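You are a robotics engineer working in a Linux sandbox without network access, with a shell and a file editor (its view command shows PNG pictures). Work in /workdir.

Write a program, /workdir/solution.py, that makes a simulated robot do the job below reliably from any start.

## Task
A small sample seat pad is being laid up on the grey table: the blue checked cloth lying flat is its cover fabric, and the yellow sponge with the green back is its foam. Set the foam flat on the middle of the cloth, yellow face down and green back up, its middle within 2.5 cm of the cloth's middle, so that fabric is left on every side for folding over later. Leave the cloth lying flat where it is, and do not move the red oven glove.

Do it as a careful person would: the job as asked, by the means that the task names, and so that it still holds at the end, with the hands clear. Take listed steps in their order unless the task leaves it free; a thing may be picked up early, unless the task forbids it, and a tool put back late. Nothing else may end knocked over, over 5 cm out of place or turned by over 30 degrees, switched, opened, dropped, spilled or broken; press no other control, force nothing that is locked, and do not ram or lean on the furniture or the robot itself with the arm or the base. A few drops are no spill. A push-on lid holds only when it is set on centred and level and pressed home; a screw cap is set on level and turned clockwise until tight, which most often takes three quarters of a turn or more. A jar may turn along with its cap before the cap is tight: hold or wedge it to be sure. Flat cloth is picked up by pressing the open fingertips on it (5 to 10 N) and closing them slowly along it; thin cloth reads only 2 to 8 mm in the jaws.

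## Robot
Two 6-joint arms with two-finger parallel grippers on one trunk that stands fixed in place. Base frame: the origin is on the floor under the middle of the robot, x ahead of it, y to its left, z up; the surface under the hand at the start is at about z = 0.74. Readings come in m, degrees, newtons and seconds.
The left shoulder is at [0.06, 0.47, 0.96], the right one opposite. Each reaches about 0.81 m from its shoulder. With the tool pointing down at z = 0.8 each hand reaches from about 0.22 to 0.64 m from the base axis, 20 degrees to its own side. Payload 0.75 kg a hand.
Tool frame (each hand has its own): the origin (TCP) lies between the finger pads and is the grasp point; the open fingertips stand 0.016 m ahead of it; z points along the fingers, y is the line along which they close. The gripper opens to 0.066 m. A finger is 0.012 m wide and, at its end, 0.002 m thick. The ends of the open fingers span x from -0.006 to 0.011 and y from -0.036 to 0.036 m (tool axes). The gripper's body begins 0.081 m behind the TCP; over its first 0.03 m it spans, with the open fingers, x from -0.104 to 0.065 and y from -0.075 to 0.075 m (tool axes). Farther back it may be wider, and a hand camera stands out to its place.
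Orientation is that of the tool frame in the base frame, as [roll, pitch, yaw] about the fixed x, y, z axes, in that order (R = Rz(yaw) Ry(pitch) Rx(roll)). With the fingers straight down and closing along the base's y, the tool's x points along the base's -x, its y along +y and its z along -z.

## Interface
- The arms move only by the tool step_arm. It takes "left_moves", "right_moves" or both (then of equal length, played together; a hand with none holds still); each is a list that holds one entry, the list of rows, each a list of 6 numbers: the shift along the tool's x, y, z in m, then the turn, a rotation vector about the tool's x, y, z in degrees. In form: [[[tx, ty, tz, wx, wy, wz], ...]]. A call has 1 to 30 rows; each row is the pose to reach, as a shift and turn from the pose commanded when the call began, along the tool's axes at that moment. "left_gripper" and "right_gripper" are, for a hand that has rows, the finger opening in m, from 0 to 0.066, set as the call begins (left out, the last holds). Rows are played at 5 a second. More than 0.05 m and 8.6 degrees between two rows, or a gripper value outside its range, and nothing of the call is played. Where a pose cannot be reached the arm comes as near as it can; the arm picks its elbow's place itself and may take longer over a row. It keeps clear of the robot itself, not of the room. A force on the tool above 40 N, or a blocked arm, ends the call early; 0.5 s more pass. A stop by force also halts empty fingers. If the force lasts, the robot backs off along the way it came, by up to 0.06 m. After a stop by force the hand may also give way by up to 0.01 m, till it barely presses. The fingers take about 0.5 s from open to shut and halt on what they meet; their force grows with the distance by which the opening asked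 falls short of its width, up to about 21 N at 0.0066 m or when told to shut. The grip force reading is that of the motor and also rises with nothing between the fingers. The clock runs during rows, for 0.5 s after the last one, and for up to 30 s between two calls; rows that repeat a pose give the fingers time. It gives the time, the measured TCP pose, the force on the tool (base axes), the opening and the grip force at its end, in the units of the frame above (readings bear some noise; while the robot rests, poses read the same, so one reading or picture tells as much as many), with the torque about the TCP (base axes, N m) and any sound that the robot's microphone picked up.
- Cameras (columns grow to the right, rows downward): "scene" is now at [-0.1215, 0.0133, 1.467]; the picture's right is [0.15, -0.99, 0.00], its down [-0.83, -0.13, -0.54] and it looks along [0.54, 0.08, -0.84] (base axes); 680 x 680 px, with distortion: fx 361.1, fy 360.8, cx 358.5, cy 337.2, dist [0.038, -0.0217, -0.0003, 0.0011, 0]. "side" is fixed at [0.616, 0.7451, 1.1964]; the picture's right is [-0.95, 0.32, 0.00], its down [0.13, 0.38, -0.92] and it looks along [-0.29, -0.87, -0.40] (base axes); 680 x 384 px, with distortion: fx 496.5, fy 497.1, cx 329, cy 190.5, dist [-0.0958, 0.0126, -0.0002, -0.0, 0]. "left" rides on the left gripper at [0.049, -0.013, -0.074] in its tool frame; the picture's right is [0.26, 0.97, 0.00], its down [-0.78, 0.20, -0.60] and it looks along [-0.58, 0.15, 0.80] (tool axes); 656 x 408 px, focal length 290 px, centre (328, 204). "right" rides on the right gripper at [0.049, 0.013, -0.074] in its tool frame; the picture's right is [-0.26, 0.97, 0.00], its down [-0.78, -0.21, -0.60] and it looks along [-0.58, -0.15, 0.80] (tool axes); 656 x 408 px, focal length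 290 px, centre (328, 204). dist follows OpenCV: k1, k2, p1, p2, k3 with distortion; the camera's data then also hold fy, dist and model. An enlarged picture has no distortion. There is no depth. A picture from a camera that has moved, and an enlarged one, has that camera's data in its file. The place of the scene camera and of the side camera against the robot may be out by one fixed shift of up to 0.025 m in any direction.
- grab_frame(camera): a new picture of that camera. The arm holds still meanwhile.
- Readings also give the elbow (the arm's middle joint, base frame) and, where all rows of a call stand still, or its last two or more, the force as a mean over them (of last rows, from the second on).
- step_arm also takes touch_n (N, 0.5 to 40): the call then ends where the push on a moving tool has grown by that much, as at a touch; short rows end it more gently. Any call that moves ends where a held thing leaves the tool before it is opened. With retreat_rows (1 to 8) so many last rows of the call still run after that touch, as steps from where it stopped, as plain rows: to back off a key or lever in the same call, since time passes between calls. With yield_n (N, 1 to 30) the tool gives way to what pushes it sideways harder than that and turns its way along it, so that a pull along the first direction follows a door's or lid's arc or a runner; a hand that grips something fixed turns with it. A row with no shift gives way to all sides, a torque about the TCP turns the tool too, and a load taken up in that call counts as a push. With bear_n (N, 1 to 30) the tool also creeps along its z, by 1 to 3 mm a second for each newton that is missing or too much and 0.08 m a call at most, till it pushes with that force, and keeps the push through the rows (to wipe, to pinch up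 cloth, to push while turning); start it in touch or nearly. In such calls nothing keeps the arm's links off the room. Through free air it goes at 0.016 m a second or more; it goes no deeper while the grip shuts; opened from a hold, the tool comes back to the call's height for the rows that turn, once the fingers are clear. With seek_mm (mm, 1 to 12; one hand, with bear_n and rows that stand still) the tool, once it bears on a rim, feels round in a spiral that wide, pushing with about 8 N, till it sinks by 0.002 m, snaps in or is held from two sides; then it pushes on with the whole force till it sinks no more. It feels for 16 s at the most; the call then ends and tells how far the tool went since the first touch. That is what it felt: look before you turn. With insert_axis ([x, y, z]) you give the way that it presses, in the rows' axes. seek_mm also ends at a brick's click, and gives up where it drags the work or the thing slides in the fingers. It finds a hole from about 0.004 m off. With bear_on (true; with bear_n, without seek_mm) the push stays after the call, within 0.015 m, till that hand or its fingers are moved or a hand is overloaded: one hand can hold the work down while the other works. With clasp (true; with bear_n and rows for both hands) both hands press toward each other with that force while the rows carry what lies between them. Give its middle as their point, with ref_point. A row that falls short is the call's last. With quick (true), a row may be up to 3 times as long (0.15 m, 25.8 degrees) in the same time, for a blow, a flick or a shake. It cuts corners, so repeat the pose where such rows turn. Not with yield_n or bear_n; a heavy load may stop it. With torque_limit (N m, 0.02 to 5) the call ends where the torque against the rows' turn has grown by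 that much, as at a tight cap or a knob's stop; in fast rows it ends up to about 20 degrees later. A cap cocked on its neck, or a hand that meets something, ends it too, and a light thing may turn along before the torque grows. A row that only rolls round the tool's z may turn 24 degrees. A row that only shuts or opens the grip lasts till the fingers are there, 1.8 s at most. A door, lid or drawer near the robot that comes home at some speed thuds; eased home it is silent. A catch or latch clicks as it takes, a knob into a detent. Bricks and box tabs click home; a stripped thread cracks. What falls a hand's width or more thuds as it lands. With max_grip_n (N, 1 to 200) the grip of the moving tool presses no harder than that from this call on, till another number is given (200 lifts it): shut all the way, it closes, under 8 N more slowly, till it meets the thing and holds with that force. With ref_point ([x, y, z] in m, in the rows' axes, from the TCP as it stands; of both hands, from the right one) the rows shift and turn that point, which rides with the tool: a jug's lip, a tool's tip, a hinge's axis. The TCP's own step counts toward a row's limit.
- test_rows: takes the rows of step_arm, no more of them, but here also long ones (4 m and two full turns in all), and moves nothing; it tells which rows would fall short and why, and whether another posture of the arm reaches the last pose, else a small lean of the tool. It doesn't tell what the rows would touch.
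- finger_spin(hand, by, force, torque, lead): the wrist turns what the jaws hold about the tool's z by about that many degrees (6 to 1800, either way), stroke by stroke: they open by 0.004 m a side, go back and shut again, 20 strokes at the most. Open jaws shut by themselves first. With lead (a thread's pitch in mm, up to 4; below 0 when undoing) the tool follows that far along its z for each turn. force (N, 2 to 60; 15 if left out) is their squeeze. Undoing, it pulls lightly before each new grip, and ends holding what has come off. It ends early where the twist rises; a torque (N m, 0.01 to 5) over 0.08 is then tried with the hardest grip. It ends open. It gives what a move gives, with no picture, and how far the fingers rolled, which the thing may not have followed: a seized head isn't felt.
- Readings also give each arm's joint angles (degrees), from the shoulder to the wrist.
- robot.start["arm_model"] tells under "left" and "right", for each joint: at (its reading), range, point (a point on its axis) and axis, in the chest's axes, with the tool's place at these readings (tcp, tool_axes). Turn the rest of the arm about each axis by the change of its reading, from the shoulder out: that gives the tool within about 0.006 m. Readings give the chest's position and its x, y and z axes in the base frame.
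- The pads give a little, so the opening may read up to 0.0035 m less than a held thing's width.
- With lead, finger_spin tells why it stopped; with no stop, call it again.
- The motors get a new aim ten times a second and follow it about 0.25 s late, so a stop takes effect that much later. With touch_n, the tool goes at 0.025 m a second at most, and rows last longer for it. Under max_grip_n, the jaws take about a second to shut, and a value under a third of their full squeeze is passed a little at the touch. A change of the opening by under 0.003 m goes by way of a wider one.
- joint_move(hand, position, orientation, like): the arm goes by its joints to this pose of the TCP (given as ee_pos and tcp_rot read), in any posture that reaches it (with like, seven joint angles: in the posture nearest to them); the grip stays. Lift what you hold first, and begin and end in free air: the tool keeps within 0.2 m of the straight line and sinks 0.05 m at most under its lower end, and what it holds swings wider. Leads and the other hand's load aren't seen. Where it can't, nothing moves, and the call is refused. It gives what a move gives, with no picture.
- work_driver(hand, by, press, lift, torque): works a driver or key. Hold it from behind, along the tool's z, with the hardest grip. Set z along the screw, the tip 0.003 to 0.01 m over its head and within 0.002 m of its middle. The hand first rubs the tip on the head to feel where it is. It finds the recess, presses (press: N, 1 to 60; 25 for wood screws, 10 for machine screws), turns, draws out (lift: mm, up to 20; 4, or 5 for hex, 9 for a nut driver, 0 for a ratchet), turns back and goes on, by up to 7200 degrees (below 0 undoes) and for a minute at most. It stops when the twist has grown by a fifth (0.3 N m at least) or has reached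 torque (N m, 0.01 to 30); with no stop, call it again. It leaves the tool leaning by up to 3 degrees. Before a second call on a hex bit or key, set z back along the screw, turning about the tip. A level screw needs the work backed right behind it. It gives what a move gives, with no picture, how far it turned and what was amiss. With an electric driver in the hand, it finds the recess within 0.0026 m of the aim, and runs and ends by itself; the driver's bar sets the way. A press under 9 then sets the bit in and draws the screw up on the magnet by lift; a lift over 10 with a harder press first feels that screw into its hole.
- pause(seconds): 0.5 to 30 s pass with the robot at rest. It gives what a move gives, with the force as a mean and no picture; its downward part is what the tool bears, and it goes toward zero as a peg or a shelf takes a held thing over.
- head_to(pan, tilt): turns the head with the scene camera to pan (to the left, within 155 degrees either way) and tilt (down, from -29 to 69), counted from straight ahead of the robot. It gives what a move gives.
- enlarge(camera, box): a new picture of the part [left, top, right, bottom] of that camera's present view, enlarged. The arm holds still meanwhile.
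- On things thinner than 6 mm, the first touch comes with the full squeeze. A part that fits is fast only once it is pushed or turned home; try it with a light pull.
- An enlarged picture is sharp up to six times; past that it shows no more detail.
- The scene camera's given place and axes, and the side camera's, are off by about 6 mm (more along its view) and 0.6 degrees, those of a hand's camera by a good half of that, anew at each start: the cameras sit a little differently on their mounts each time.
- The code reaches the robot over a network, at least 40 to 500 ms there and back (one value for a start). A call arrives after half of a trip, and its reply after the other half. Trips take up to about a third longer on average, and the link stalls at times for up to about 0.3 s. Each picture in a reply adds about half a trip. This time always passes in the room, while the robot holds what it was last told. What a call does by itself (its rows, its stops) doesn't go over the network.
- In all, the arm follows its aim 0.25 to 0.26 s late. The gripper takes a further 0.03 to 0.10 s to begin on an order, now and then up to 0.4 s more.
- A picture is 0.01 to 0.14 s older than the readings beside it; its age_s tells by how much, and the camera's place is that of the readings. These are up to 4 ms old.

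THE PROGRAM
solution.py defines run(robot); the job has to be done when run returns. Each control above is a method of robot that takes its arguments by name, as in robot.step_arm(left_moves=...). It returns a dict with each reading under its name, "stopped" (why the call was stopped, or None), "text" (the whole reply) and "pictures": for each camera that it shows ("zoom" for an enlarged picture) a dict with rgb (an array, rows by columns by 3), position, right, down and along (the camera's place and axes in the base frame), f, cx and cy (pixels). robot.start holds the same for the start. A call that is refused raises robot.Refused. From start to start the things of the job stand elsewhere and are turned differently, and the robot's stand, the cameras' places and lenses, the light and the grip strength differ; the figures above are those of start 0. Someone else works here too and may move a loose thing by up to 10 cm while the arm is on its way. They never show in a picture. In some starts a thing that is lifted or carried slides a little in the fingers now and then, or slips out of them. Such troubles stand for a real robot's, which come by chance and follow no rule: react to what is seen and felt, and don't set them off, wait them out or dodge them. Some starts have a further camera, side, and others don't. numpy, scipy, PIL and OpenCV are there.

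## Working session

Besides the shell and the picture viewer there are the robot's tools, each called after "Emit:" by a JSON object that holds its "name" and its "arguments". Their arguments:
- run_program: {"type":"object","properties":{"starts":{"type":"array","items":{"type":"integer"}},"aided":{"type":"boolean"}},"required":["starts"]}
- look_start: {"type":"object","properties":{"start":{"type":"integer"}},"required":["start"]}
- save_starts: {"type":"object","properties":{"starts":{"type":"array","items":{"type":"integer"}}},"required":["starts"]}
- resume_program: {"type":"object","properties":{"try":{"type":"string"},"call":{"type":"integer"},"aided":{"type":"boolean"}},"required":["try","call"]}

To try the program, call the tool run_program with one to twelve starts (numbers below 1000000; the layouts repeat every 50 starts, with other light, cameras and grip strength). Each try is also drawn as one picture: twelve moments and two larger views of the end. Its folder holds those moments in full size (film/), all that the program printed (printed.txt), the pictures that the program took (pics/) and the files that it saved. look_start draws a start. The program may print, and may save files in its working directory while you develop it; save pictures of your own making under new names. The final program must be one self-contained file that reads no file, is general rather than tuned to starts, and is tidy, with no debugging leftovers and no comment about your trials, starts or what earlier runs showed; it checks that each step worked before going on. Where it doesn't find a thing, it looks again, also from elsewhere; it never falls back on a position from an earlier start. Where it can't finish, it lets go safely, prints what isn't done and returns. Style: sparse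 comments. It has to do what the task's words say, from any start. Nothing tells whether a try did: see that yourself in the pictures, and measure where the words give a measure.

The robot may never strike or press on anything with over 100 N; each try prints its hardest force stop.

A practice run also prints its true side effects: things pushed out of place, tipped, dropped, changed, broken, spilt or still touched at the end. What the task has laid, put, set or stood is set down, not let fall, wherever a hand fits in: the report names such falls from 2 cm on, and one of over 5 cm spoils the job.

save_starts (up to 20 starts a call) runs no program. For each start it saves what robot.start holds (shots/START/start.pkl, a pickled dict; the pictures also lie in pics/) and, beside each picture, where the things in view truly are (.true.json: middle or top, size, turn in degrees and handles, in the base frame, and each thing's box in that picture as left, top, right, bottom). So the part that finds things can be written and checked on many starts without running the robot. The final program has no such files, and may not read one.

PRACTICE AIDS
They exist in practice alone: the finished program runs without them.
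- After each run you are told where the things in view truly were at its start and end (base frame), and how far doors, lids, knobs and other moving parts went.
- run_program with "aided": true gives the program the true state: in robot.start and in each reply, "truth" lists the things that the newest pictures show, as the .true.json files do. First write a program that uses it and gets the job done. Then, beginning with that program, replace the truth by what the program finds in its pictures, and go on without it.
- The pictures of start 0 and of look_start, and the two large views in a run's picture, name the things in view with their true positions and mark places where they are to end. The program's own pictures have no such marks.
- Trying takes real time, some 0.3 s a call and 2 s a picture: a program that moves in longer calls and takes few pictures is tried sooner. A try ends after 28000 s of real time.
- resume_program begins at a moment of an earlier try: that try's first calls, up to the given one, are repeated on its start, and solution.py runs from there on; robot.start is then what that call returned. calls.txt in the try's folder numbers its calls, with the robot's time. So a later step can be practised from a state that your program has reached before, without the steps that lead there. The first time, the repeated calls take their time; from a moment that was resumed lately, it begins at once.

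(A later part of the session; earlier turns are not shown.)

```bash
cd /workdir && cat dev/mk.sh && wc -l dev/p*.py && cat dev/p1_see.py
```

```text
cd /workdir; cat dev/p1_see.py dev/p2_arm.py dev/p3_job.py "$@" > solution.py; python3 -m py_compile solution.py; date
   295 dev/p1_old.py
   336 dev/p1_see.py
   335 dev/p1_v26.py
   187 dev/p2_arm.py
   185 dev/p2_v26.py
   356 dev/p3_job.py
   249 dev/p3_old.py
   335 dev/p3_v26.py
   235 dev/p3_width.py
    25 dev/plans.py
  2538 total
"""Set the foam (a sponge), green back up, on the middle of the checked cloth."""
from dataclasses import dataclass, replace
from itertools import permutations, product

import cv2
import numpy as np
from scipy import ndimage
from scipy.optimize import least_squares
from scipy.spatial.transform import Rotation

TABLE_Z = 0.74
CLOTH_HALF = np.array([0.165, 0.116])
CLOTH_THICK = 0.004
FOAM_HALF = np.array([0.0475, 0.0323])
FOAM_THICK = 0.032
FOAM_BACK = 0.006
FOAM_CORNER = 0.009
OPEN = 0.066
TIP = np.array([0.004, 0.0, 0.016])
PAD = np.array([0.004, 0.0, 0.006])
UP = np.array([0.0, 0.0, 1.0])
CORNERS = np.array([[1, 1], [1, -1], [-1, -1], [-1, 1]])

BITE = 0.019
GRIP_DEPTH = 0.012
SQUEEZE = 0.018
HOLD_N = 1.2
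LIFT = 0.038
CLEAR_Z = TABLE_Z + 0.12
BOTH_HANDS = np.array([0.36, 0.0])
HEM = 0.025
PRESS_N = 6
FARTHEST_SLIDE = 0.2
STOP_SHORT = 0.007
NEAR_ENOUGH = 0.014
CLOTH_NEAR_ENOUGH = 0.019

# Maps are views from above of this part of the room; rows run along y, columns along x.
MAP_FROM = np.array([0.05, -0.60])
MAP_TO = np.array([0.90, 0.70])
CELL = 0.002
GRID = np.stack(np.meshgrid(*(np.arange(a, b, CELL) for a, b in zip(MAP_FROM, MAP_TO))), -1)


class Unfinished(Exception):
    pass


def unit(degrees):
    return np.array([np.cos(np.radians(degrees)), np.sin(np.radians(degrees))])


def bearing(vector):
    return float(np.degrees(np.arctan2(vector[1], vector[0])))


def wrap(degrees, period=360):
    return (degrees + period / 2) % period - period / 2


def turn(vector):
    return Rotation.from_rotvec(vector, degrees=True).as_matrix()


def turn_vector(matrix):
    return Rotation.from_matrix(matrix).as_rotvec(degrees=True)


def at_height(xy, z):
    xy = np.asarray(xy, float)
    return np.concatenate([xy, np.broadcast_to(z, xy.shape[:-1])[..., None]], -1)


def morph(mask, operation, radius):
    kernel = cv2.getStructuringElement(cv2.MORPH_ELLIPSE, (2 * round(radius) + 1,) * 2)
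    return cv2.morphologyEx(mask.astype(np.uint8), operation, kernel) > 0


def grow(mask, radius):
    return morph(mask, cv2.MORPH_DILATE, radius)


def largest(mask):
    labels, count = ndimage.label(mask)
    return labels == 1 + np.bincount(labels.ravel())[1:].argmax() if count else mask


def rim(mask):
    return mask & ~ndimage.binary_erosion(mask, border_value=1)


def outside(excess):
    """Signed distance from a box, given how far a point lies beyond each of its faces."""
    return np.linalg.norm(np.maximum(excess, 0), axis=-1) + np.minimum(excess.max(-1), 0)


@dataclass
class Slab:
    """A level, oblong thing; yaw is the bearing of its long side."""
    xy: np.ndarray
    yaw: float
    half: np.ndarray
    top: float

    def local(self, xy):
        return (xy - self.xy) @ np.array([unit(self.yaw), unit(self.yaw + 90)]).T

    def world(self, local):
        return self.xy + local @ np.array([unit(self.yaw), unit(self.yaw + 90)])

    def distance(self, xy, corner=0.0):
        return outside(np.abs(self.local(xy)) - self.half + corner) - corner

    def moved_like(self, before, after, scale):
        return Slab(after.xy + scale * (self.xy - before.xy), after.yaw + self.yaw - before.yaw,
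                    self.half, after.top + self.top - before.top)

    def points(self, margin=0.0):
        steps = np.linspace(-1, 1, 15)
        return self.world(np.stack(np.meshgrid(steps, steps), -1).reshape(-1, 2) * (self.half + margin))


class View:
    """A picture with its camera's geometry, sorted by colour."""

    def __init__(self, picture):
        self.origin = np.array(picture["position"], float)
        self.axes = np.array([picture[key] for key in ("right", "down", "along")], float).T
        self.lens = np.array([[picture["f"], 0, picture["cx"] - 0.5],
                              [0, picture.get("fy", picture["f"]), picture["cy"] - 0.5], [0, 0, 1]])
        self.rgb = np.ascontiguousarray(picture["rgb"], np.uint8)
        if picture.get("dist") is not None:
            self.rgb = cv2.undistort(self.rgb, self.lens, np.array(picture["dist"], float))
        self.sort_colours()

    def sort_colours(self):
        image = cv2.GaussianBlur(self.rgb.astype(np.float32), (0, 0), 0.8)
        some = image[::4, ::4].reshape(-1, 3)
        low = some.min(1)
        pale = some[(low >= 0.5 * some.max(1)) & (low >= 0.6 * np.percentile(low, 95))]
        image /= np.median(pale if len(pale) else some, 0) + 1
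        hue, saturation, self.value = cv2.split(cv2.cvtColor(image, cv2.COLOR_RGB2HSV))
        r, g, b = cv2.split(image)

        def colour(middle, spread, least_saturation, least_chroma, strength):
            core = ((abs(wrap(hue - middle)) < spread) & (saturation > least_saturation)
                    & (saturation * self.value > least_chroma))
            core = morph(core, cv2.MORPH_OPEN, 1)
            nearby = cv2.blur(strength * core, (9, 9)) / (cv2.blur(np.float32(core), (9, 9)) + 1e-6)
            return grow(core, 3) & (strength > 0.5 * nearby)

        self.green = colour(130, 35, 0.28, 0.03, g - np.maximum(r, b))
        self.yellow = colour(50, 12, 0.36, 0.12, np.minimum(r, g) - b)
        self.blue = colour(223, 12, 0.45, 0.15, b - np.maximum(r, g))
        self.red = colour(0, 12, 0.6, 0.15, r - np.maximum(g, b))
        self.bluish = b > 1.12 * np.maximum(r, g) + 0.02
        self.dark = (self.value < 0.42) & ~(self.green | self.yellow | self.blue | self.red)

    def pixels(self, points):
        seen = (points - self.origin) @ self.axes @ self.lens.T
        return seen[..., :2] / np.maximum(seen[..., 2:], 1e-6)

    def rays(self, pixels):
        rays = at_height(pixels, 1.0) @ np.linalg.inv(self.lens).T @ self.axes.T
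        return rays / np.linalg.norm(rays, axis=-1, keepdims=True)

    def sample(self, image, points, beyond=0.0):
        pixels = self.pixels(points)
        return ndimage.map_coordinates(np.float32(image), [pixels[..., 1], pixels[..., 0]], order=1, cval=beyond)

    def takes_in(self, points):
        return self.sample(np.ones_like(self.value), points).min() > 0.5

    def map(self, mask, z, beyond=0.0):
        return self.sample(mask, at_height(GRID, z), beyond) > 0.5

    def cloth_map(self, z):
        checks = largest(morph(self.map(self.blue, z), cv2.MORPH_CLOSE, 0.016 / CELL))
        return checks | (grow(checks, 0.012 / CELL) & self.map(self.bluish & ~self.dark, z))


def find_cloth(view):
    z = TABLE_Z + CLOTH_THICK
    mask = ndimage.binary_fill_holes(view.cloth_map(z))
    if mask.sum() * CELL ** 2 < 2 * CLOTH_HALF.prod():
        return None
    unseen = grow(morph(view.map(view.dark, z, 1.0), cv2.MORPH_OPEN, 4), 6)
    hull = cv2.convexHull(np.argwhere(mask)[:, ::-1].astype(np.int32))
    edge = rim(cv2.fillConvexPoly(np.zeros(mask.shape, np.uint8), hull, 1) > 0)
    edge = GRID[edge & grow(mask, 2) & ~unseen & ~grow(view.map(view.red, z), 10)]
    if len(edge) < 50:
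        return None
    middle, _, yaw = cv2.minAreaRect(np.float32(GRID[mask] * 1000))

    def misfit(q):
        return np.r_[Slab(q[:2], q[2], q[3:], z).distance(edge), q[3:] - CLOTH_HALF]

    fits = [least_squares(misfit, [middle[0] / 1000, middle[1] / 1000, guess, *CLOTH_HALF],
                          x_scale=[0.01, 0.01, 3, 0.01, 0.01], loss="soft_l1", f_scale=0.005)
            for guess in (yaw, yaw + 90)]
    best = min(fits, key=lambda fit: fit.cost).x
    return Slab(best[:2], wrap(best[2], 180), best[3:], z)


def search_foam(view):
    """The rough place of the foam, which may lie partly under the cloth."""
    top = TABLE_Z + FOAM_THICK
    green, yellow = view.map(view.green, top), view.map(view.yellow, top)
    seen = largest(grow(green | yellow, 3)) & (green | yellow)
    if seen.sum() < 30:
        return None
    open_table = ~(seen | view.cloth_map(top) | morph(view.map(view.dark, top, 1.0), cv2.MORPH_OPEN, 4))
    row, column = np.argwhere(seen).mean(0).astype(int)
    near = np.s_[max(row - 80, 0):row + 80, max(column - 80, 0):column + 80]
    on_back = np.float32(2.0 * green - yellow - open_table)[near]
    on_side = np.float32(2.0 * yellow + green - open_table)[near]
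    slant = (view.origin[:2] - GRID[row, column]) * FOAM_THICK / (view.origin[2] - TABLE_Z)
    patch = np.stack(np.meshgrid(*[np.arange(-45, 46) * CELL] * 2), -1)
    best, foam = -np.inf, None
    for yaw in range(0, 180, 5):
        layers = [Slab(slant * k, yaw, FOAM_HALF, top).distance(patch, FOAM_CORNER) < 0 for k in (0, 0.5, 1)]
        score = (cv2.filter2D(on_back, -1, np.float32(layers[0]))
                 + cv2.filter2D(on_side, -1, np.float32((layers[1] | layers[2]) & ~layers[0])))
        if score.max() > best:
            best = score.max()
            foam = Slab(GRID[near].reshape(-1, 2)[score.argmax()], yaw, FOAM_HALF, top)
    return foam


def ray_gaps(origin, rays, foam, depth):
    """By how much each ray misses the foam's top `depth` metres; negative where it runs through them."""
    def gap(lengths):
        points = origin + rays[:, None] * lengths[..., None]
        excess = np.stack([foam.distance(points[..., :2], FOAM_CORNER),
                           abs(points[..., 2] - foam.top + depth / 2) - depth / 2], -1)
        return outside(excess + 0.002) - 0.002

    lengths = (rays @ (at_height(foam.xy, foam.top) - origin))[:, None]
    for span in (0.06, 0.015, 0.004, 0.001):
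        tried = lengths + np.linspace(-span, span, 9)
        gaps = gap(tried)
        lengths = np.take_along_axis(tried, gaps.argmin(1)[:, None], 1)
    return gaps.min(1)


def fit_foam(view, guess, pivot=None):
    """Fit the foam's shape to its outline.

    For a hand camera, pivot is the TCP: the foam's height and the hand's unread lean about it are fitted too.
    Returns the foam and the lean, or None twice.
    """
    green = ndimage.binary_fill_holes(view.green)
    whole = morph(green | view.yellow, cv2.MORPH_CLOSE, 3)
    whole = ndimage.binary_fill_holes(largest(grow(whole, 5)) & whole)
    outlines = []
    for mask, depth in ((green & whole, FOAM_BACK), (whole, FOAM_THICK)):
        pixels = np.argwhere(rim(mask))[:, ::-1]
        if len(pixels) > 20:
            outlines.append((view.rays(pixels[::1 + len(pixels) // 90 * 2]), depth))
    if not outlines:
        return None, None
    centre = view.origin if pivot is None else pivot
    freedom = np.array([0.03, 0.03, 5.0] + ([0.0] * 3 if pivot is None else [0.004, 2.5, 2.5]))

    def model(q):
        q = q * freedom
        return Slab(guess.xy + q[:2], guess.yaw + q[2], FOAM_HALF, guess.top + q[3]), turn([q[4], q[5], 0])

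    def gaps(q):
        foam, lean = model(q)
        origin = centre + lean @ (view.origin - centre)
        return np.concatenate([ray_gaps(origin, rays @ lean.T, foam, depth) for rays, depth in outlines])

    def misfit(q, blur):
        # An outline well inside the shape is only the edge of something in front of it.
        gap = gaps(q) / blur
        return np.r_[gap / np.sqrt(1 + np.where(gap < 0, gap ** 2, gap / 2)), q]

    def refine(q, blur):
        return least_squares(misfit, q, args=(blur,), max_nfev=15, xtol=1e-3, ftol=1e-3)

    rough = [refine(np.r_[step * unit(guess.yaw), np.zeros(4)], 0.004) for step in (-1, 0, 1)]
    q = refine(min(rough, key=lambda fit: fit.cost).x, 0.001).x
    gap = gaps(q)
    if np.mean(gap > 0.004) > 0.1 or np.mean(abs(gap) < 0.002) < 0.25:
        return None, None
    return model(q)


def find_foam(view):
    """The foam, or None, and the share of its green back that shows."""
    guess = search_foam(view)
    if guess is None:
        return None, 0.0
    fitted = fit_foam(view, guess)[0]
    foam = fitted or guess
    back = at_height(foam.points(-0.007), foam.top)
    if fitted is None and view.sample(view.green | view.yellow, back).mean() < 0.6:
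        return None, 0.0
    return foam, float(view.sample(view.green, back).mean())


def pattern_match(before, after, foam):
    """How well the cloth's checks, away from the foam, line up in two views: near 1 if it has not moved."""
    z = TABLE_Z + CLOTH_THICK
    shown = ~grow(~(before.cloth_map(z) & after.cloth_map(z)), 5) & (foam.distance(GRID) > 0.05)
    shades = [np.log(view.sample(view.value, at_height(GRID, z)) + 0.1) for view in (before, after)]
    first, second = ((shade - cv2.blur(shade, (9, 9)))[shown] for shade in shades)
    return first @ second / (np.linalg.norm(first) * np.linalg.norm(second) + 1e-9)


def camera_shift(view, position, axes):
    """How far a hand camera sits from its given place (tool axes), going by the open fingertips in its view."""
    brightness = np.log(view.value + 0.1)
    shifts = np.stack(np.meshgrid(*[np.arange(-32, 32.1, 0.5)] * 2), -1).reshape(-1, 1, 2)
    camera_side = np.sign((view.origin - position) @ axes[:, 1])
    tips, found = [], []
    for side in (-1, 1):
        ridge = (0.0225, -0.021) if side == camera_side else (0.0157, -0.0106)
        outline = np.array([[x, side * OPEN / 2, z] for x, z in (ridge, (0.0088, 0.016), (0, 0.016), (-0.004, -0.008))])
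        outline = position + outline @ axes.T
        corners = view.pixels(outline)
        edge, normals = [], []
        for a, b in zip(corners, corners[1:]):
            normal = unit(bearing(b - a) + 90)
            edge.extend(np.linspace(a, b, 14)[1:-1])
            normals.extend([1.5 * normal * np.sign(normal @ (a - corners.mean(0)))] * 12)
        outer, inner = (ndimage.map_coordinates(brightness, (shifts + edge + way * np.array(normals)).T[::-1],
                                                order=1, mode="nearest") for way in (1, -1))
        score = np.sqrt(np.maximum(outer - inner, 0)).mean(0)
        if score.max() < 0.5:
            return None
        tips.append(outline[1:3].mean(0))
        found.append(view.pixels(tips[-1]) + shifts[score.argmax(), 0])
    return least_squares(lambda q: np.r_[(view.pixels(np.array(tips) - axes @ q) - found).ravel(), q / 0.004],
                         np.zeros(3), x_scale=0.001).x
```

```bash
cd /workdir && cat dev/p2_arm.py
```

```text
def tool_axes(facing, tilt):
    """Fingers down, the hand camera toward the bearing `facing`, the wrist leaning that way by `tilt`."""
    return Rotation.from_euler("ZXY", [facing, 180, -tilt], degrees=True).as_matrix()


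def tool_pose(xy, z, facing, tilt, part=PAD):
    """The TCP's pose that brings that part of the fingers to the place."""
    axes = tool_axes(facing, tilt)
    return at_height(xy, z) - axes @ part, axes


class Arm:
    LINK, HAND = 0.302, 0.200
    LOWEST_ELBOW = 9.0
    # How far friction makes each moving joint trail its aim.
    JOINT_LAG = np.radians([0.12, 1.0, 0.45, 0.16, 0.21, 0.18])

    def __init__(self, robot, readings, name):
        self.robot, self.readings, self.name = robot, readings, name
        self.model = readings["arm_model"][name]
        self.shoulder = np.add(readings["chest position"], self.model["point"][1])
        side = np.sign(self.shoulder[1])
        self.parked = np.array([0.33, 0.38 * side, 0.98]), tool_axes(110 * side, 0)
        self.lag = np.zeros(6)
        self.lean = np.eye(3)
        self.camera_shift = None
        self.missed = []

    @property
    def position(self):
        return np.array(self.readings[f"{self.name}_ee_pos"], float)

    @property
    def read_axes(self):
        return Rotation.from_euler("xyz", self.readings[f"{self.name}_tcp_rot"], degrees=True).as_matrix()

    @property
    def axes(self):
        return self.lean @ self.read_axes

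    @property
    def joints(self):
        return np.radians(np.delete(self.readings[f"{self.name}_joint angles"], 2))

    @property
    def opening(self):
        return self.readings[f"{self.name}_gripper_width"]

    @property
    def squeeze(self):
        return self.readings[f"{self.name}_gripper_force"]

    def place_of(self, part):
        return self.position + self.axes @ part

    def strain(self, position, axes):
        """0 where the elbow is well bent, 1 or more where the arm is too straight to be steered well."""
        wrist = position - self.HAND * axes[:, 2] - self.shoulder
        span = np.array([np.hypot(*wrist[:2]), wrist[2]])
        stretch = np.linalg.norm(span - self.LINK * unit(max(self.LOWEST_ELBOW, bearing(span))))
        forearm = bearing(span) - np.degrees(np.arccos(min(np.linalg.norm(span) / 2 / self.LINK, 1)))
        bend = forearm - bearing([axes[:2, 2] @ unit(bearing(wrist)), axes[2, 2]])
        roll = wrap(bearing(axes[:, 0]) - bearing(-wrist))
        if span[0] < 0.2 or bend < 10 or abs(roll) > 125:
            return np.inf
        return max(stretch + 0.05 - self.LINK, 0) / 0.03

    def can_follow(self, poses):
        rows = [np.r_[(position - self.position) @ self.read_axes, turn_vector(self.read_axes.T @ axes)].tolist()
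                for position, axes in poses]
        return "fall short" not in self.robot.test_rows(**{f"{self.name}_moves": [rows]})["text"]

    def jacobian(self, joints):
        rotation, shift, axes, points = np.eye(3), np.zeros(3), [], []
        links = (np.delete(self.model[key], 2, 0) for key in ("axis", "point", "at"))
        for angle, axis, point, at in zip(np.degrees(joints), *links):
            axes.append(rotation @ axis)
            points.append(rotation @ point + shift)
            rotation = rotation @ turn(axis * (angle - at))
            shift = points[-1] - rotation @ point
        return np.hstack([np.cross(axes, rotation @ self.model["tcp"] + shift - points), axes]).T

    def joint_change(self, joints, shift, twist):
        return np.linalg.lstsq(self.jacobian(joints), np.r_[shift, np.radians(twist)], rcond=0.005)[0]

    def rows(self, position, axes, speed):
        """Rows along a straight line, each aimed ahead by the lag of the joints that it moves."""
        shift, twist = position - self.position, turn_vector(self.lean.T @ axes @ self.read_axes.T)
        count = int(np.clip(max(np.linalg.norm(shift) * 5 / speed, np.linalg.norm(twist) / 7) + 1, 1, 22))
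        joints = self.joints
        first = self.jacobian(joints) @ self.lag
        frame = turn(np.degrees(first[3:])) @ self.read_axes
        rows = [np.zeros(6)]
        for done in np.linspace(0, 1, count + 1):
            change = self.joint_change(joints, shift / count, twist / count)
            joints = joints + change * (done > 0)
            self.lag = np.clip(self.lag + 20 * count * change, -self.JOINT_LAG, self.JOINT_LAG)
            lead = self.jacobian(joints) @ self.lag
            aim = turn(np.degrees(lead[3:])) @ turn(twist * done) @ self.read_axes
            row = np.r_[frame.T @ (shift * done + lead[:3] - first[:3]), turn_vector(frame.T @ aim)]
            step = row - rows[-1]
            parts = int(max(np.linalg.norm(step[:3]) / 0.049, np.linalg.norm(step[3:]) / 8.5)) + 1
            rows.extend(np.linspace(rows[-1], row, parts + 1)[1:])
        return np.array(rows[1:31]).tolist()

    def play(self, rows, opening=None, **options):
        if opening is not None:
            options[f"{self.name}_gripper"] = opening
        self.readings.update(self.robot.step_arm(**{f"{self.name}_moves": [rows]}, **options))
        if self.readings["stopped"]:
            self.lag = np.zeros(6)
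        return not self.readings["stopped"]

    def move(self, position, axes=None, speed=0.15, within=0.03, **options):
        """Move straight, and again while still not within that distance. False after a stop."""
        axes = self.axes if axes is None else axes
        for _ in range(3):
            if not self.play(self.rows(position, axes, speed), **options):
                return False
            off_turn = np.linalg.norm(turn_vector(axes @ self.axes.T))
            if np.linalg.norm(position - self.position) < within and off_turn < 8:
                return True
        return np.linalg.norm(position - self.position) < 0.03

    def rise(self, z, speed=0.15):
        if self.position[2] < z - 0.015:
            self.move(at_height(self.position[:2], z), speed=speed)

    def set_fingers(self, opening):
        still = [[0.0] * 6] * 3
        return self.play(still, opening) or self.play(still, opening)

    def press(self):
        return self.play([[0.0] * 6] * 12, bear_n=PRESS_N) and self.place_of(TIP)[2] < TABLE_Z + 0.02

    def drag(self, shift, speed):
        """Slide the pressing fingertips along the table, and on again if friction leaves them short."""
        end, axes = self.position[:2] + shift, self.axes
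        for _ in range(3):
            if not self.play(self.rows(at_height(end, self.position[2]), axes, speed), bear_n=PRESS_N):
                return
            if np.linalg.norm(end - self.position[:2]) < 0.012:
                return

    def look(self):
        view = View(self.robot.grab_frame(camera=self.name)["pictures"][self.name])
        if self.camera_shift is None and self.opening > OPEN - 0.001:
            self.camera_shift = camera_shift(view, self.position, self.read_axes)
        if self.camera_shift is not None:
            view.origin += self.read_axes @ self.camera_shift
        return view

    def see_foam(self, guess):
        foam, lean = fit_foam(self.look(), guess, self.position)
        if foam is not None:
            self.lean = turn((turn_vector(self.lean) + turn_vector(lean)) / 2)
        return foam

    def sees_foam_in_jaws(self):
        view = self.look()
        between = np.array([self.place_of(PAD + [0, y, 0]) for y in np.linspace(-0.005, 0.005, 5)])
        return view.sample(grow(view.green | view.yellow, 8), between).mean() > 0.5

    def holds_foam(self):
        return self.squeeze > HOLD_N and self.sees_foam_in_jaws()

    def bring(self, position, axes, speed):
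        """Move with the foam in the fingers. It may chatter there and stop the arm; another squeeze settles it."""
        for opening in (None, None, SQUEEZE - 0.004, None, SQUEEZE + 0.009, None, SQUEEZE, None):
            if opening:
                self.set_fingers(opening)
            arrived = self.move(position, axes, speed=speed, within=0.008)
            if not self.holds_foam():
                return False
            if arrived or np.linalg.norm(position - self.position) < 0.008:
                return True
        return False

    def let_go(self, z):
        """Lower what is held until the TCP is at that height, open and draw back."""
        for _ in range(4):
            if self.position[2] > z + 0.004 and self.squeeze > HOLD_N:
                self.move(at_height(self.position[:2], z), speed=0.04)
        self.set_fingers(OPEN)
        self.move(self.position + 0.01 * self.axes[:, 0] + 0.05 * UP, speed=0.08)
```

```bash
cd /workdir && cat dev/p3_job.py
```

```text
@dataclass
class Scene:
    cloth: Slab
    foam: Slab
    bare: float
    glove: np.ndarray
    home: np.ndarray

    @property
    def scale(self):
        """True lengths over seen ones; the head camera's height is not known exactly."""
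        return np.clip(CLOTH_HALF[1] / self.cloth.half[1], 0.97, 1.04)

    @property
    def cloth_displaced(self):
        return np.linalg.norm(self.home - self.cloth.xy) > CLOTH_NEAR_ENOUGH

    @property
    def middles(self):
        """The cloth's middle and, once the cloth is back in its place, also where that middle first lay."""
        return np.array([self.cloth.xy] if self.cloth_displaced else [self.cloth.xy, self.home])

    @property
    def foam_on_cloth(self):
        return self.bare > 0.8 and self.cloth.distance(self.foam.points()).max() < 0

    @property
    def foam_placed(self):
        return self.foam_on_cloth and np.linalg.norm(self.middles - self.foam.xy, axis=1).max() < NEAR_ENOUGH

    @property
    def foam_free(self):
        """The cloth is neither over the foam nor against its side."""
        gap = self.cloth.distance(self.foam.points()).min()
        return gap > 0 or (self.bare > 0.9 and gap < -0.03) or self.foam_on_cloth

    def glove_gap(self, xy):
        return np.linalg.norm(self.glove[:, None] - np.reshape(xy, (-1, 2)), axis=-1).min(initial=1.0)

    def foam_at(self, xy, yaw):
        return Slab(xy, yaw, FOAM_HALF, TABLE_Z + FOAM_THICK + CLOTH_THICK * (self.cloth.distance(xy) < 0))


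@dataclass
class Grip:
    """A hold across one corner of the foam, which is as wide as the open jaws."""
    arm: Arm
    corner: np.ndarray
    tilt: float

    def facing(self, foam):
        return foam.yaw + bearing(self.corner)

    def misses(self, foam):
        return sum(abs(wrap(self.facing(foam) - facing)) < 20 for facing in self.arm.missed)

    def pose(self, foam, back=0.0, up=0.0):
        xy = foam.world(self.corner * foam.half) + (back - BITE) * unit(self.facing(foam))
        return tool_pose(xy, foam.top - GRIP_DEPTH + up, self.facing(foam), self.tilt)

    def fingertips(self, foam, back=0.0):
        position, axes = self.pose(foam, back)
        return np.array([position + axes @ (TIP + [0, y, 0]) for y in (-OPEN / 2, OPEN / 2)])[:, :2]

    def strain(self, foam, scene, back=0.0):
        if scene.glove_gap([self.fingertips(foam), self.fingertips(foam, back)]) < 0.02:
            return np.inf
        return max(self.arm.strain(*self.pose(foam, *station)) for station in ((0, 0), (back, 0), (back, 0.08)))


@dataclass
class Plan:
    cost: float
    grip: Grip
    goal: Slab


def grips(arms):
    return [Grip(*choice) for choice in product(arms, CORNERS, (0, 8, 15, 22, 30))]


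def cheapest(plans, foam):
    """The cheapest plan that the robot says it can follow; a grip costs more each time it has missed."""
    for plan in sorted(plans, key=lambda plan: plan.cost + 15 * plan.grip.misses(foam) ** 2)[:16]:
        stations = ((foam, 0.1), (foam, 0), (foam, LIFT), (plan.goal, LIFT), (plan.goal, 0))
        if plan.grip.arm.can_follow([plan.grip.pose(place, up=up) for place, up in stations]):
            return plan
    return None


def carries(scene, arms, foam, xy, most_strain=1.0):
    twists = wrap(scene.cloth.yaw - foam.yaw + np.arange(0, 360, 90))
    plans = []
    for grip, twist in product(grips(arms), twists[abs(twists) < 100]):
        goal = scene.foam_at(xy, foam.yaw + twist)
        picking, placing = grip.strain(foam, scene), grip.strain(goal, scene)
        if picking < most_strain and placing < 1:
            reach = np.linalg.norm(grip.pose(goal)[0] - grip.arm.shoulder)
            plans.append(Plan(grip.tilt + 0.4 * abs(twist) + 100 * (reach + max(picking, placing)), grip, goal))
    return plans


def plan_carry(scene, arms):
    """Straight to the cloth's middle if one hand can, else to a free spot from which the other hand can."""
    cloth, foam, middle = scene.cloth, scene.foam, scene.middles.mean(0)
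    plan = cheapest(carries(scene, arms, foam, middle), foam)
    on_table = cv2.convexHull(np.float32(np.vstack([cloth.points(), foam.points()])))
    spots = sorted(GRID[::10, ::10].reshape(-1, 2), key=lambda spot: np.linalg.norm(spot - BOTH_HANDS))
    for spot, (giver, taker) in product(spots, permutations(arms)):
        if plan:
            return plan
        if cv2.pointPolygonTest(on_table, spot, True) > 0.03 and abs(cloth.distance(spot)) > 0.075:
            plan = cheapest([first for first in carries(scene, [giver], foam, spot)
                             if scene.glove_gap(first.goal.points()) > 0.03
                             and carries(scene, [taker], first.goal, middle, most_strain=0.3)], foam)
    raise Unfinished("no hand can bring the foam to the cloth's middle")


def plan_draw(scene, arms):
    """The shortest way to slide the foam clear of the cloth, by a corner that the cloth leaves free."""
    cloth, foam = scene.cloth, scene.foam
    plans = []
    for way in cloth.yaw + np.arange(-90, 91, 45):
        pull = next(d for d in np.arange(0.03, 1, 0.005) if cloth.distance(foam.points() + d * unit(way)).min() > 0.03)
        goal = replace(foam, xy=foam.xy + pull * unit(way))
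        if scene.glove_gap(np.linspace(foam.xy, goal.xy, 10)[3:]) < 0.05:
            continue
        for grip in grips(arms):
            room = cloth.distance(grip.fingertips(foam)).min() + 0.0003 * grip.tilt
            strain = max(grip.strain(foam, scene, back=0.04), grip.strain(goal, scene))
            if room > 0 and strain < 1:
                plans.append(Plan(100 * pull + 0.1 * grip.tilt - 1000 * min(room, 0.01) + 4 * strain, grip, goal))
    return cheapest(plans, foam)


def plan_drag(arms, spot, shift):
    """The arm, facing and tilt that draw the fingertips most easily from the spot along the shift."""
    options = []
    for arm, facing, tilt in product(arms, bearing(shift) + np.array([0, -20, 20, 180]), (0, 10, 20, 30, -15)):
        poses = [tool_pose(xy, TABLE_Z + up, facing, tilt, TIP)
                 for xy, up in ((spot, 0.09), (spot, 0), (spot + shift, 0), (spot + shift, 0.09))]
        strain = max(arm.strain(*pose) for pose in poses)
        if strain < 1:
            cost = abs(tilt) + abs(wrap(facing - bearing(shift), 180)) / 2 + 30 * strain
            options.append((cost, poses, arm, facing, tilt))
    for _, poses, arm, facing, tilt in sorted(options, key=lambda option: option[0]):
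        if arm.can_follow(poses):
            return arm, facing, tilt
    raise Unfinished("the cloth's edge is out of reach")


class Job:
    def __init__(self, robot):
        self.robot = robot
        self.readings = dict(robot.start)
        self.arms = [Arm(robot, self.readings, name) for name in ("left", "right")]
        self.cloth_home = None

    def park(self):
        for arm in self.arms:
            arm.rise(CLEAR_Z)
        for _ in range(2):
            away = [arm for arm in self.arms if np.linalg.norm(arm.position - arm.parked[0]) > 0.04]
            if not away:
                return
            moves = {arm.name: arm.rows(*arm.parked, 0.2) for arm in away}
            count = max(map(len, moves.values()))
            self.readings.update(self.robot.step_arm(
                **{f"{name}_moves": [rows + rows[-1:] * (count - len(rows))] for name, rows in moves.items()},
                **{f"{name}_gripper": OPEN for name in moves}))

    def overview(self):
        return View(self.robot.grab_frame(camera="scene")["pictures"]["scene"])

    def close_up(self, overview, *things):
        points = np.vstack([thing.points(0.02) for thing in things if thing])
        pixels = overview.pixels(at_height(points, TABLE_Z + 0.01))
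        box = np.clip([pixels.min(0) - 15, pixels.max(0) + 15], 0, overview.rgb.shape[1::-1])
        return View(self.robot.enlarge(camera="scene", box=box.astype(int).ravel().tolist())["pictures"]["zoom"])

    def survey(self):
        """Look at the table with the hands out of the way, turning the head until cloth and foam are seen."""
        self.park()
        scene = None
        for pan in (None, 35, -35, 0):
            if pan is not None:
                self.readings.update(self.robot.head_to(pan=pan, tilt=55))
            view = self.overview()
            cloth = find_cloth(view)
            if cloth is None or not view.takes_in(at_height(cloth.points(0.02), cloth.top)):
                continue
            glove = GRID[view.map(view.red, TABLE_Z + 0.02)][::5]
            view = self.close_up(view, cloth, search_foam(view))
            cloth = find_cloth(view) or cloth
            scene = Scene(cloth, *find_foam(view), glove, cloth.xy if self.cloth_home is None else self.cloth_home)
            if scene.foam_on_cloth:
                scene.foam = fit_foam(view, scene.foam_at(scene.foam.xy, scene.foam.yaw))[0] or scene.foam
            if scene.foam:
                return scene
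        if scene is None:
            raise Unfinished("the cloth was not found")
        for arm in self.arms:
            if scene.foam is None:
                scene.foam, scene.bare = find_foam(arm.look())
        return scene

    def approach(self, grip, foam, stations):
        """Close in by the hand camera through stations (back, up).

        Returns the foam as that arm sees it, or None if it has moved off.
        """
        arm = grip.arm
        for index, station in enumerate(stations):
            if not arm.move(*grip.pose(foam, *station), speed=0.08 if index else 0.2):
                return None
            seen = arm.see_foam(foam)
            off = np.linalg.norm(seen.xy - foam.xy) if seen else np.inf
            if off > (0.015 if index else 0.055):
                return None
            foam = seen
            if off > 0.02:
                arm.move(*grip.pose(foam, *station))
        return foam

    def pick(self, grip, foam, stations):
        arm = grip.arm
        seen = self.approach(grip, foam, stations)
        if seen:
            if arm.move(*grip.pose(seen), speed=0.05, within=0.005) and arm.sees_foam_in_jaws():
                arm.set_fingers(SQUEEZE)
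                if arm.holds_foam():
                    return seen
                arm.set_fingers(OPEN)
            arm.move(*grip.pose(seen, *stations[-1]), speed=0.08)
        arm.missed.append(grip.facing(foam))
        return None

    def carry(self, scene):
        if scene.bare < 0.7:
            raise Unfinished("the foam does not lie with its green back up")
        plan = plan_carry(scene, self.arms)
        grip, arm = plan.grip, plan.grip.arm
        foam = self.pick(grip, scene.foam, [(0.0007 * grip.tilt, 0.1), (0.004, 0.04)])
        if foam is None:
            return
        goal = plan.goal.moved_like(scene.foam, foam, scene.scale)
        over_glove = scene.glove_gap(np.linspace(scene.foam.xy, plan.goal.xy, 20)) < 0.06
        high = min(foam.top, goal.top) + LIFT + (0.01 * over_glove if self.cloth_home is None else 0.02)
        if not (arm.bring(*grip.pose(foam, up=high - foam.top), 0.06)
                and arm.bring(*grip.pose(goal, up=high - goal.top), 0.1)
                and arm.bring(*grip.pose(goal), 0.04)):
            arm.missed.append(grip.facing(foam))
        arm.let_go(grip.pose(goal)[0][2])

    def draw_out(self, scene, plan):
        """Slide the foam from under the cloth, watching that the cloth stays behind."""
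        grip, arm = plan.grip, plan.grip.arm
        foam = self.pick(grip, scene.foam, [(0.05, 0.09), (0.04, 0.03), (0.03, 0.002)])
        if foam is None:
            return
        pull = plan.goal.xy - scene.foam.xy
        overview, views = self.overview(), []
        for distance in (0.008, 0.022, np.linalg.norm(pull)):
            if len(views) == 2 and pattern_match(*views, scene.foam) < 0.4:
                arm.bring(*grip.pose(foam), 0.04)
                raise Unfinished("the foam is caught in the cloth")
            if not arm.bring(*grip.pose(replace(foam, xy=foam.xy + distance * unit(bearing(pull))), up=0.002), 0.04):
                break
            views.append(self.close_up(overview, scene.cloth))
        arm.let_go(grip.pose(foam)[0][2])

    def slide_cloth(self, scene, shift, speed, hem=HEM):
        """Drag the cloth flat along the table, the open fingertips pressing just inside its leading edge."""
        cloth, way = scene.cloth, bearing(shift)
        line = cloth.xy + np.arange(0, 0.25, CELL)[:, None] * unit(way)
        spot = line[cloth.distance(line) < -hem][-1]
        if scene.glove_gap(np.linspace(spot, spot + shift, 10)) < 0.05:
            raise Unfinished("the glove is in the cloth's way")
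        arm, facing, tilt = plan_drag(self.arms, spot, shift)
        if not arm.move(*tool_pose(spot, TABLE_Z + 0.09, facing, tilt, TIP), speed=0.2):
            return
        seen = GRID[arm.look().cloth_map(cloth.top)] - spot
        ahead = seen[abs(seen @ unit(way + 90)) < OPEN / 2] @ unit(way)
        if abs(ahead.max(initial=-1) - hem) > 0.055:
            return
        spot = spot + (ahead.max() - hem) * unit(way)
        if arm.move(*tool_pose(spot, TABLE_Z + 0.016, facing, tilt, TIP), speed=0.08) and arm.press():
            arm.drag(shift, speed)

    def free_foam(self, scene):
        """Draw the foam out if enough of it shows, else slide the cloth aside so that more does."""
        cloth, foam = scene.cloth, scene.foam
        self.cloth_home = scene.home
        plan = scene.bare > 0.25 and plan_draw(scene, self.arms)
        if plan:
            self.draw_out(scene, plan)
            return
        if foam:
            across = cloth.local(foam.points())[:, 1]
            distance = max(cloth.half[1] + 0.055 - abs(across).max(), 0.03)
        else:
            across, distance = cloth.local(scene.glove)[:, 1], 0.09
        shift = -np.copysign(distance, across.sum()) * unit(cloth.yaw + 90)
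        if np.linalg.norm(cloth.xy + shift - scene.home) > FARTHEST_SLIDE:
            raise Unfinished("the foam did not come out from under the cloth" if foam else "the foam was not found")
        # A brisk pull leaves the light foam behind.
        self.slide_cloth(scene, shift, speed=0.24)

    def slide_cloth_home(self, scene, hem=HEM):
        """Stop a little short, so that the cloth does not pucker against what lies beside it."""
        shift = scene.home - scene.cloth.xy
        self.slide_cloth(scene, shift - STOP_SHORT * unit(bearing(shift)), 0.04, hem)

    def work(self):
        for _ in range(12):
            scene = self.survey()
            if scene.foam is None or not scene.foam_free:
                self.free_foam(scene)
            elif not scene.foam_placed:
                self.carry(scene)
            elif scene.cloth_displaced:
                self.slide_cloth_home(scene)
            elif (scene.cloth.half < 0.9 * CLOTH_HALF).any():
                raise Unfinished("the foam is on the cloth, but the cloth does not lie flat")
            else:
                return
        raise Unfinished("the foam and the cloth did not come to lie in their places")

    def give_up(self):
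        for arm in self.arms:
            if arm.opening < OPEN - 0.005:
                arm.let_go(TABLE_Z + FOAM_THICK - GRIP_DEPTH + PAD[2])
        self.park()
        if self.cloth_home is None:
            return
        for hem in (HEM, 2 * HEM, 2 * HEM):
            scene = self.survey()
            if not scene.cloth_displaced:
                return
            self.slide_cloth_home(scene, hem)
            self.park()


def run(robot):
    job = Job(robot)
    try:
        job.work()
        print("Done: the foam lies on the middle of the cloth.")
    except (Unfinished, robot.Refused) as reason:
        print(f"Not done: {reason}.")
        try:
            job.give_up()
        except (Unfinished, robot.Refused) as trouble:
            print(f"Not tidied up: {trouble}.")
```

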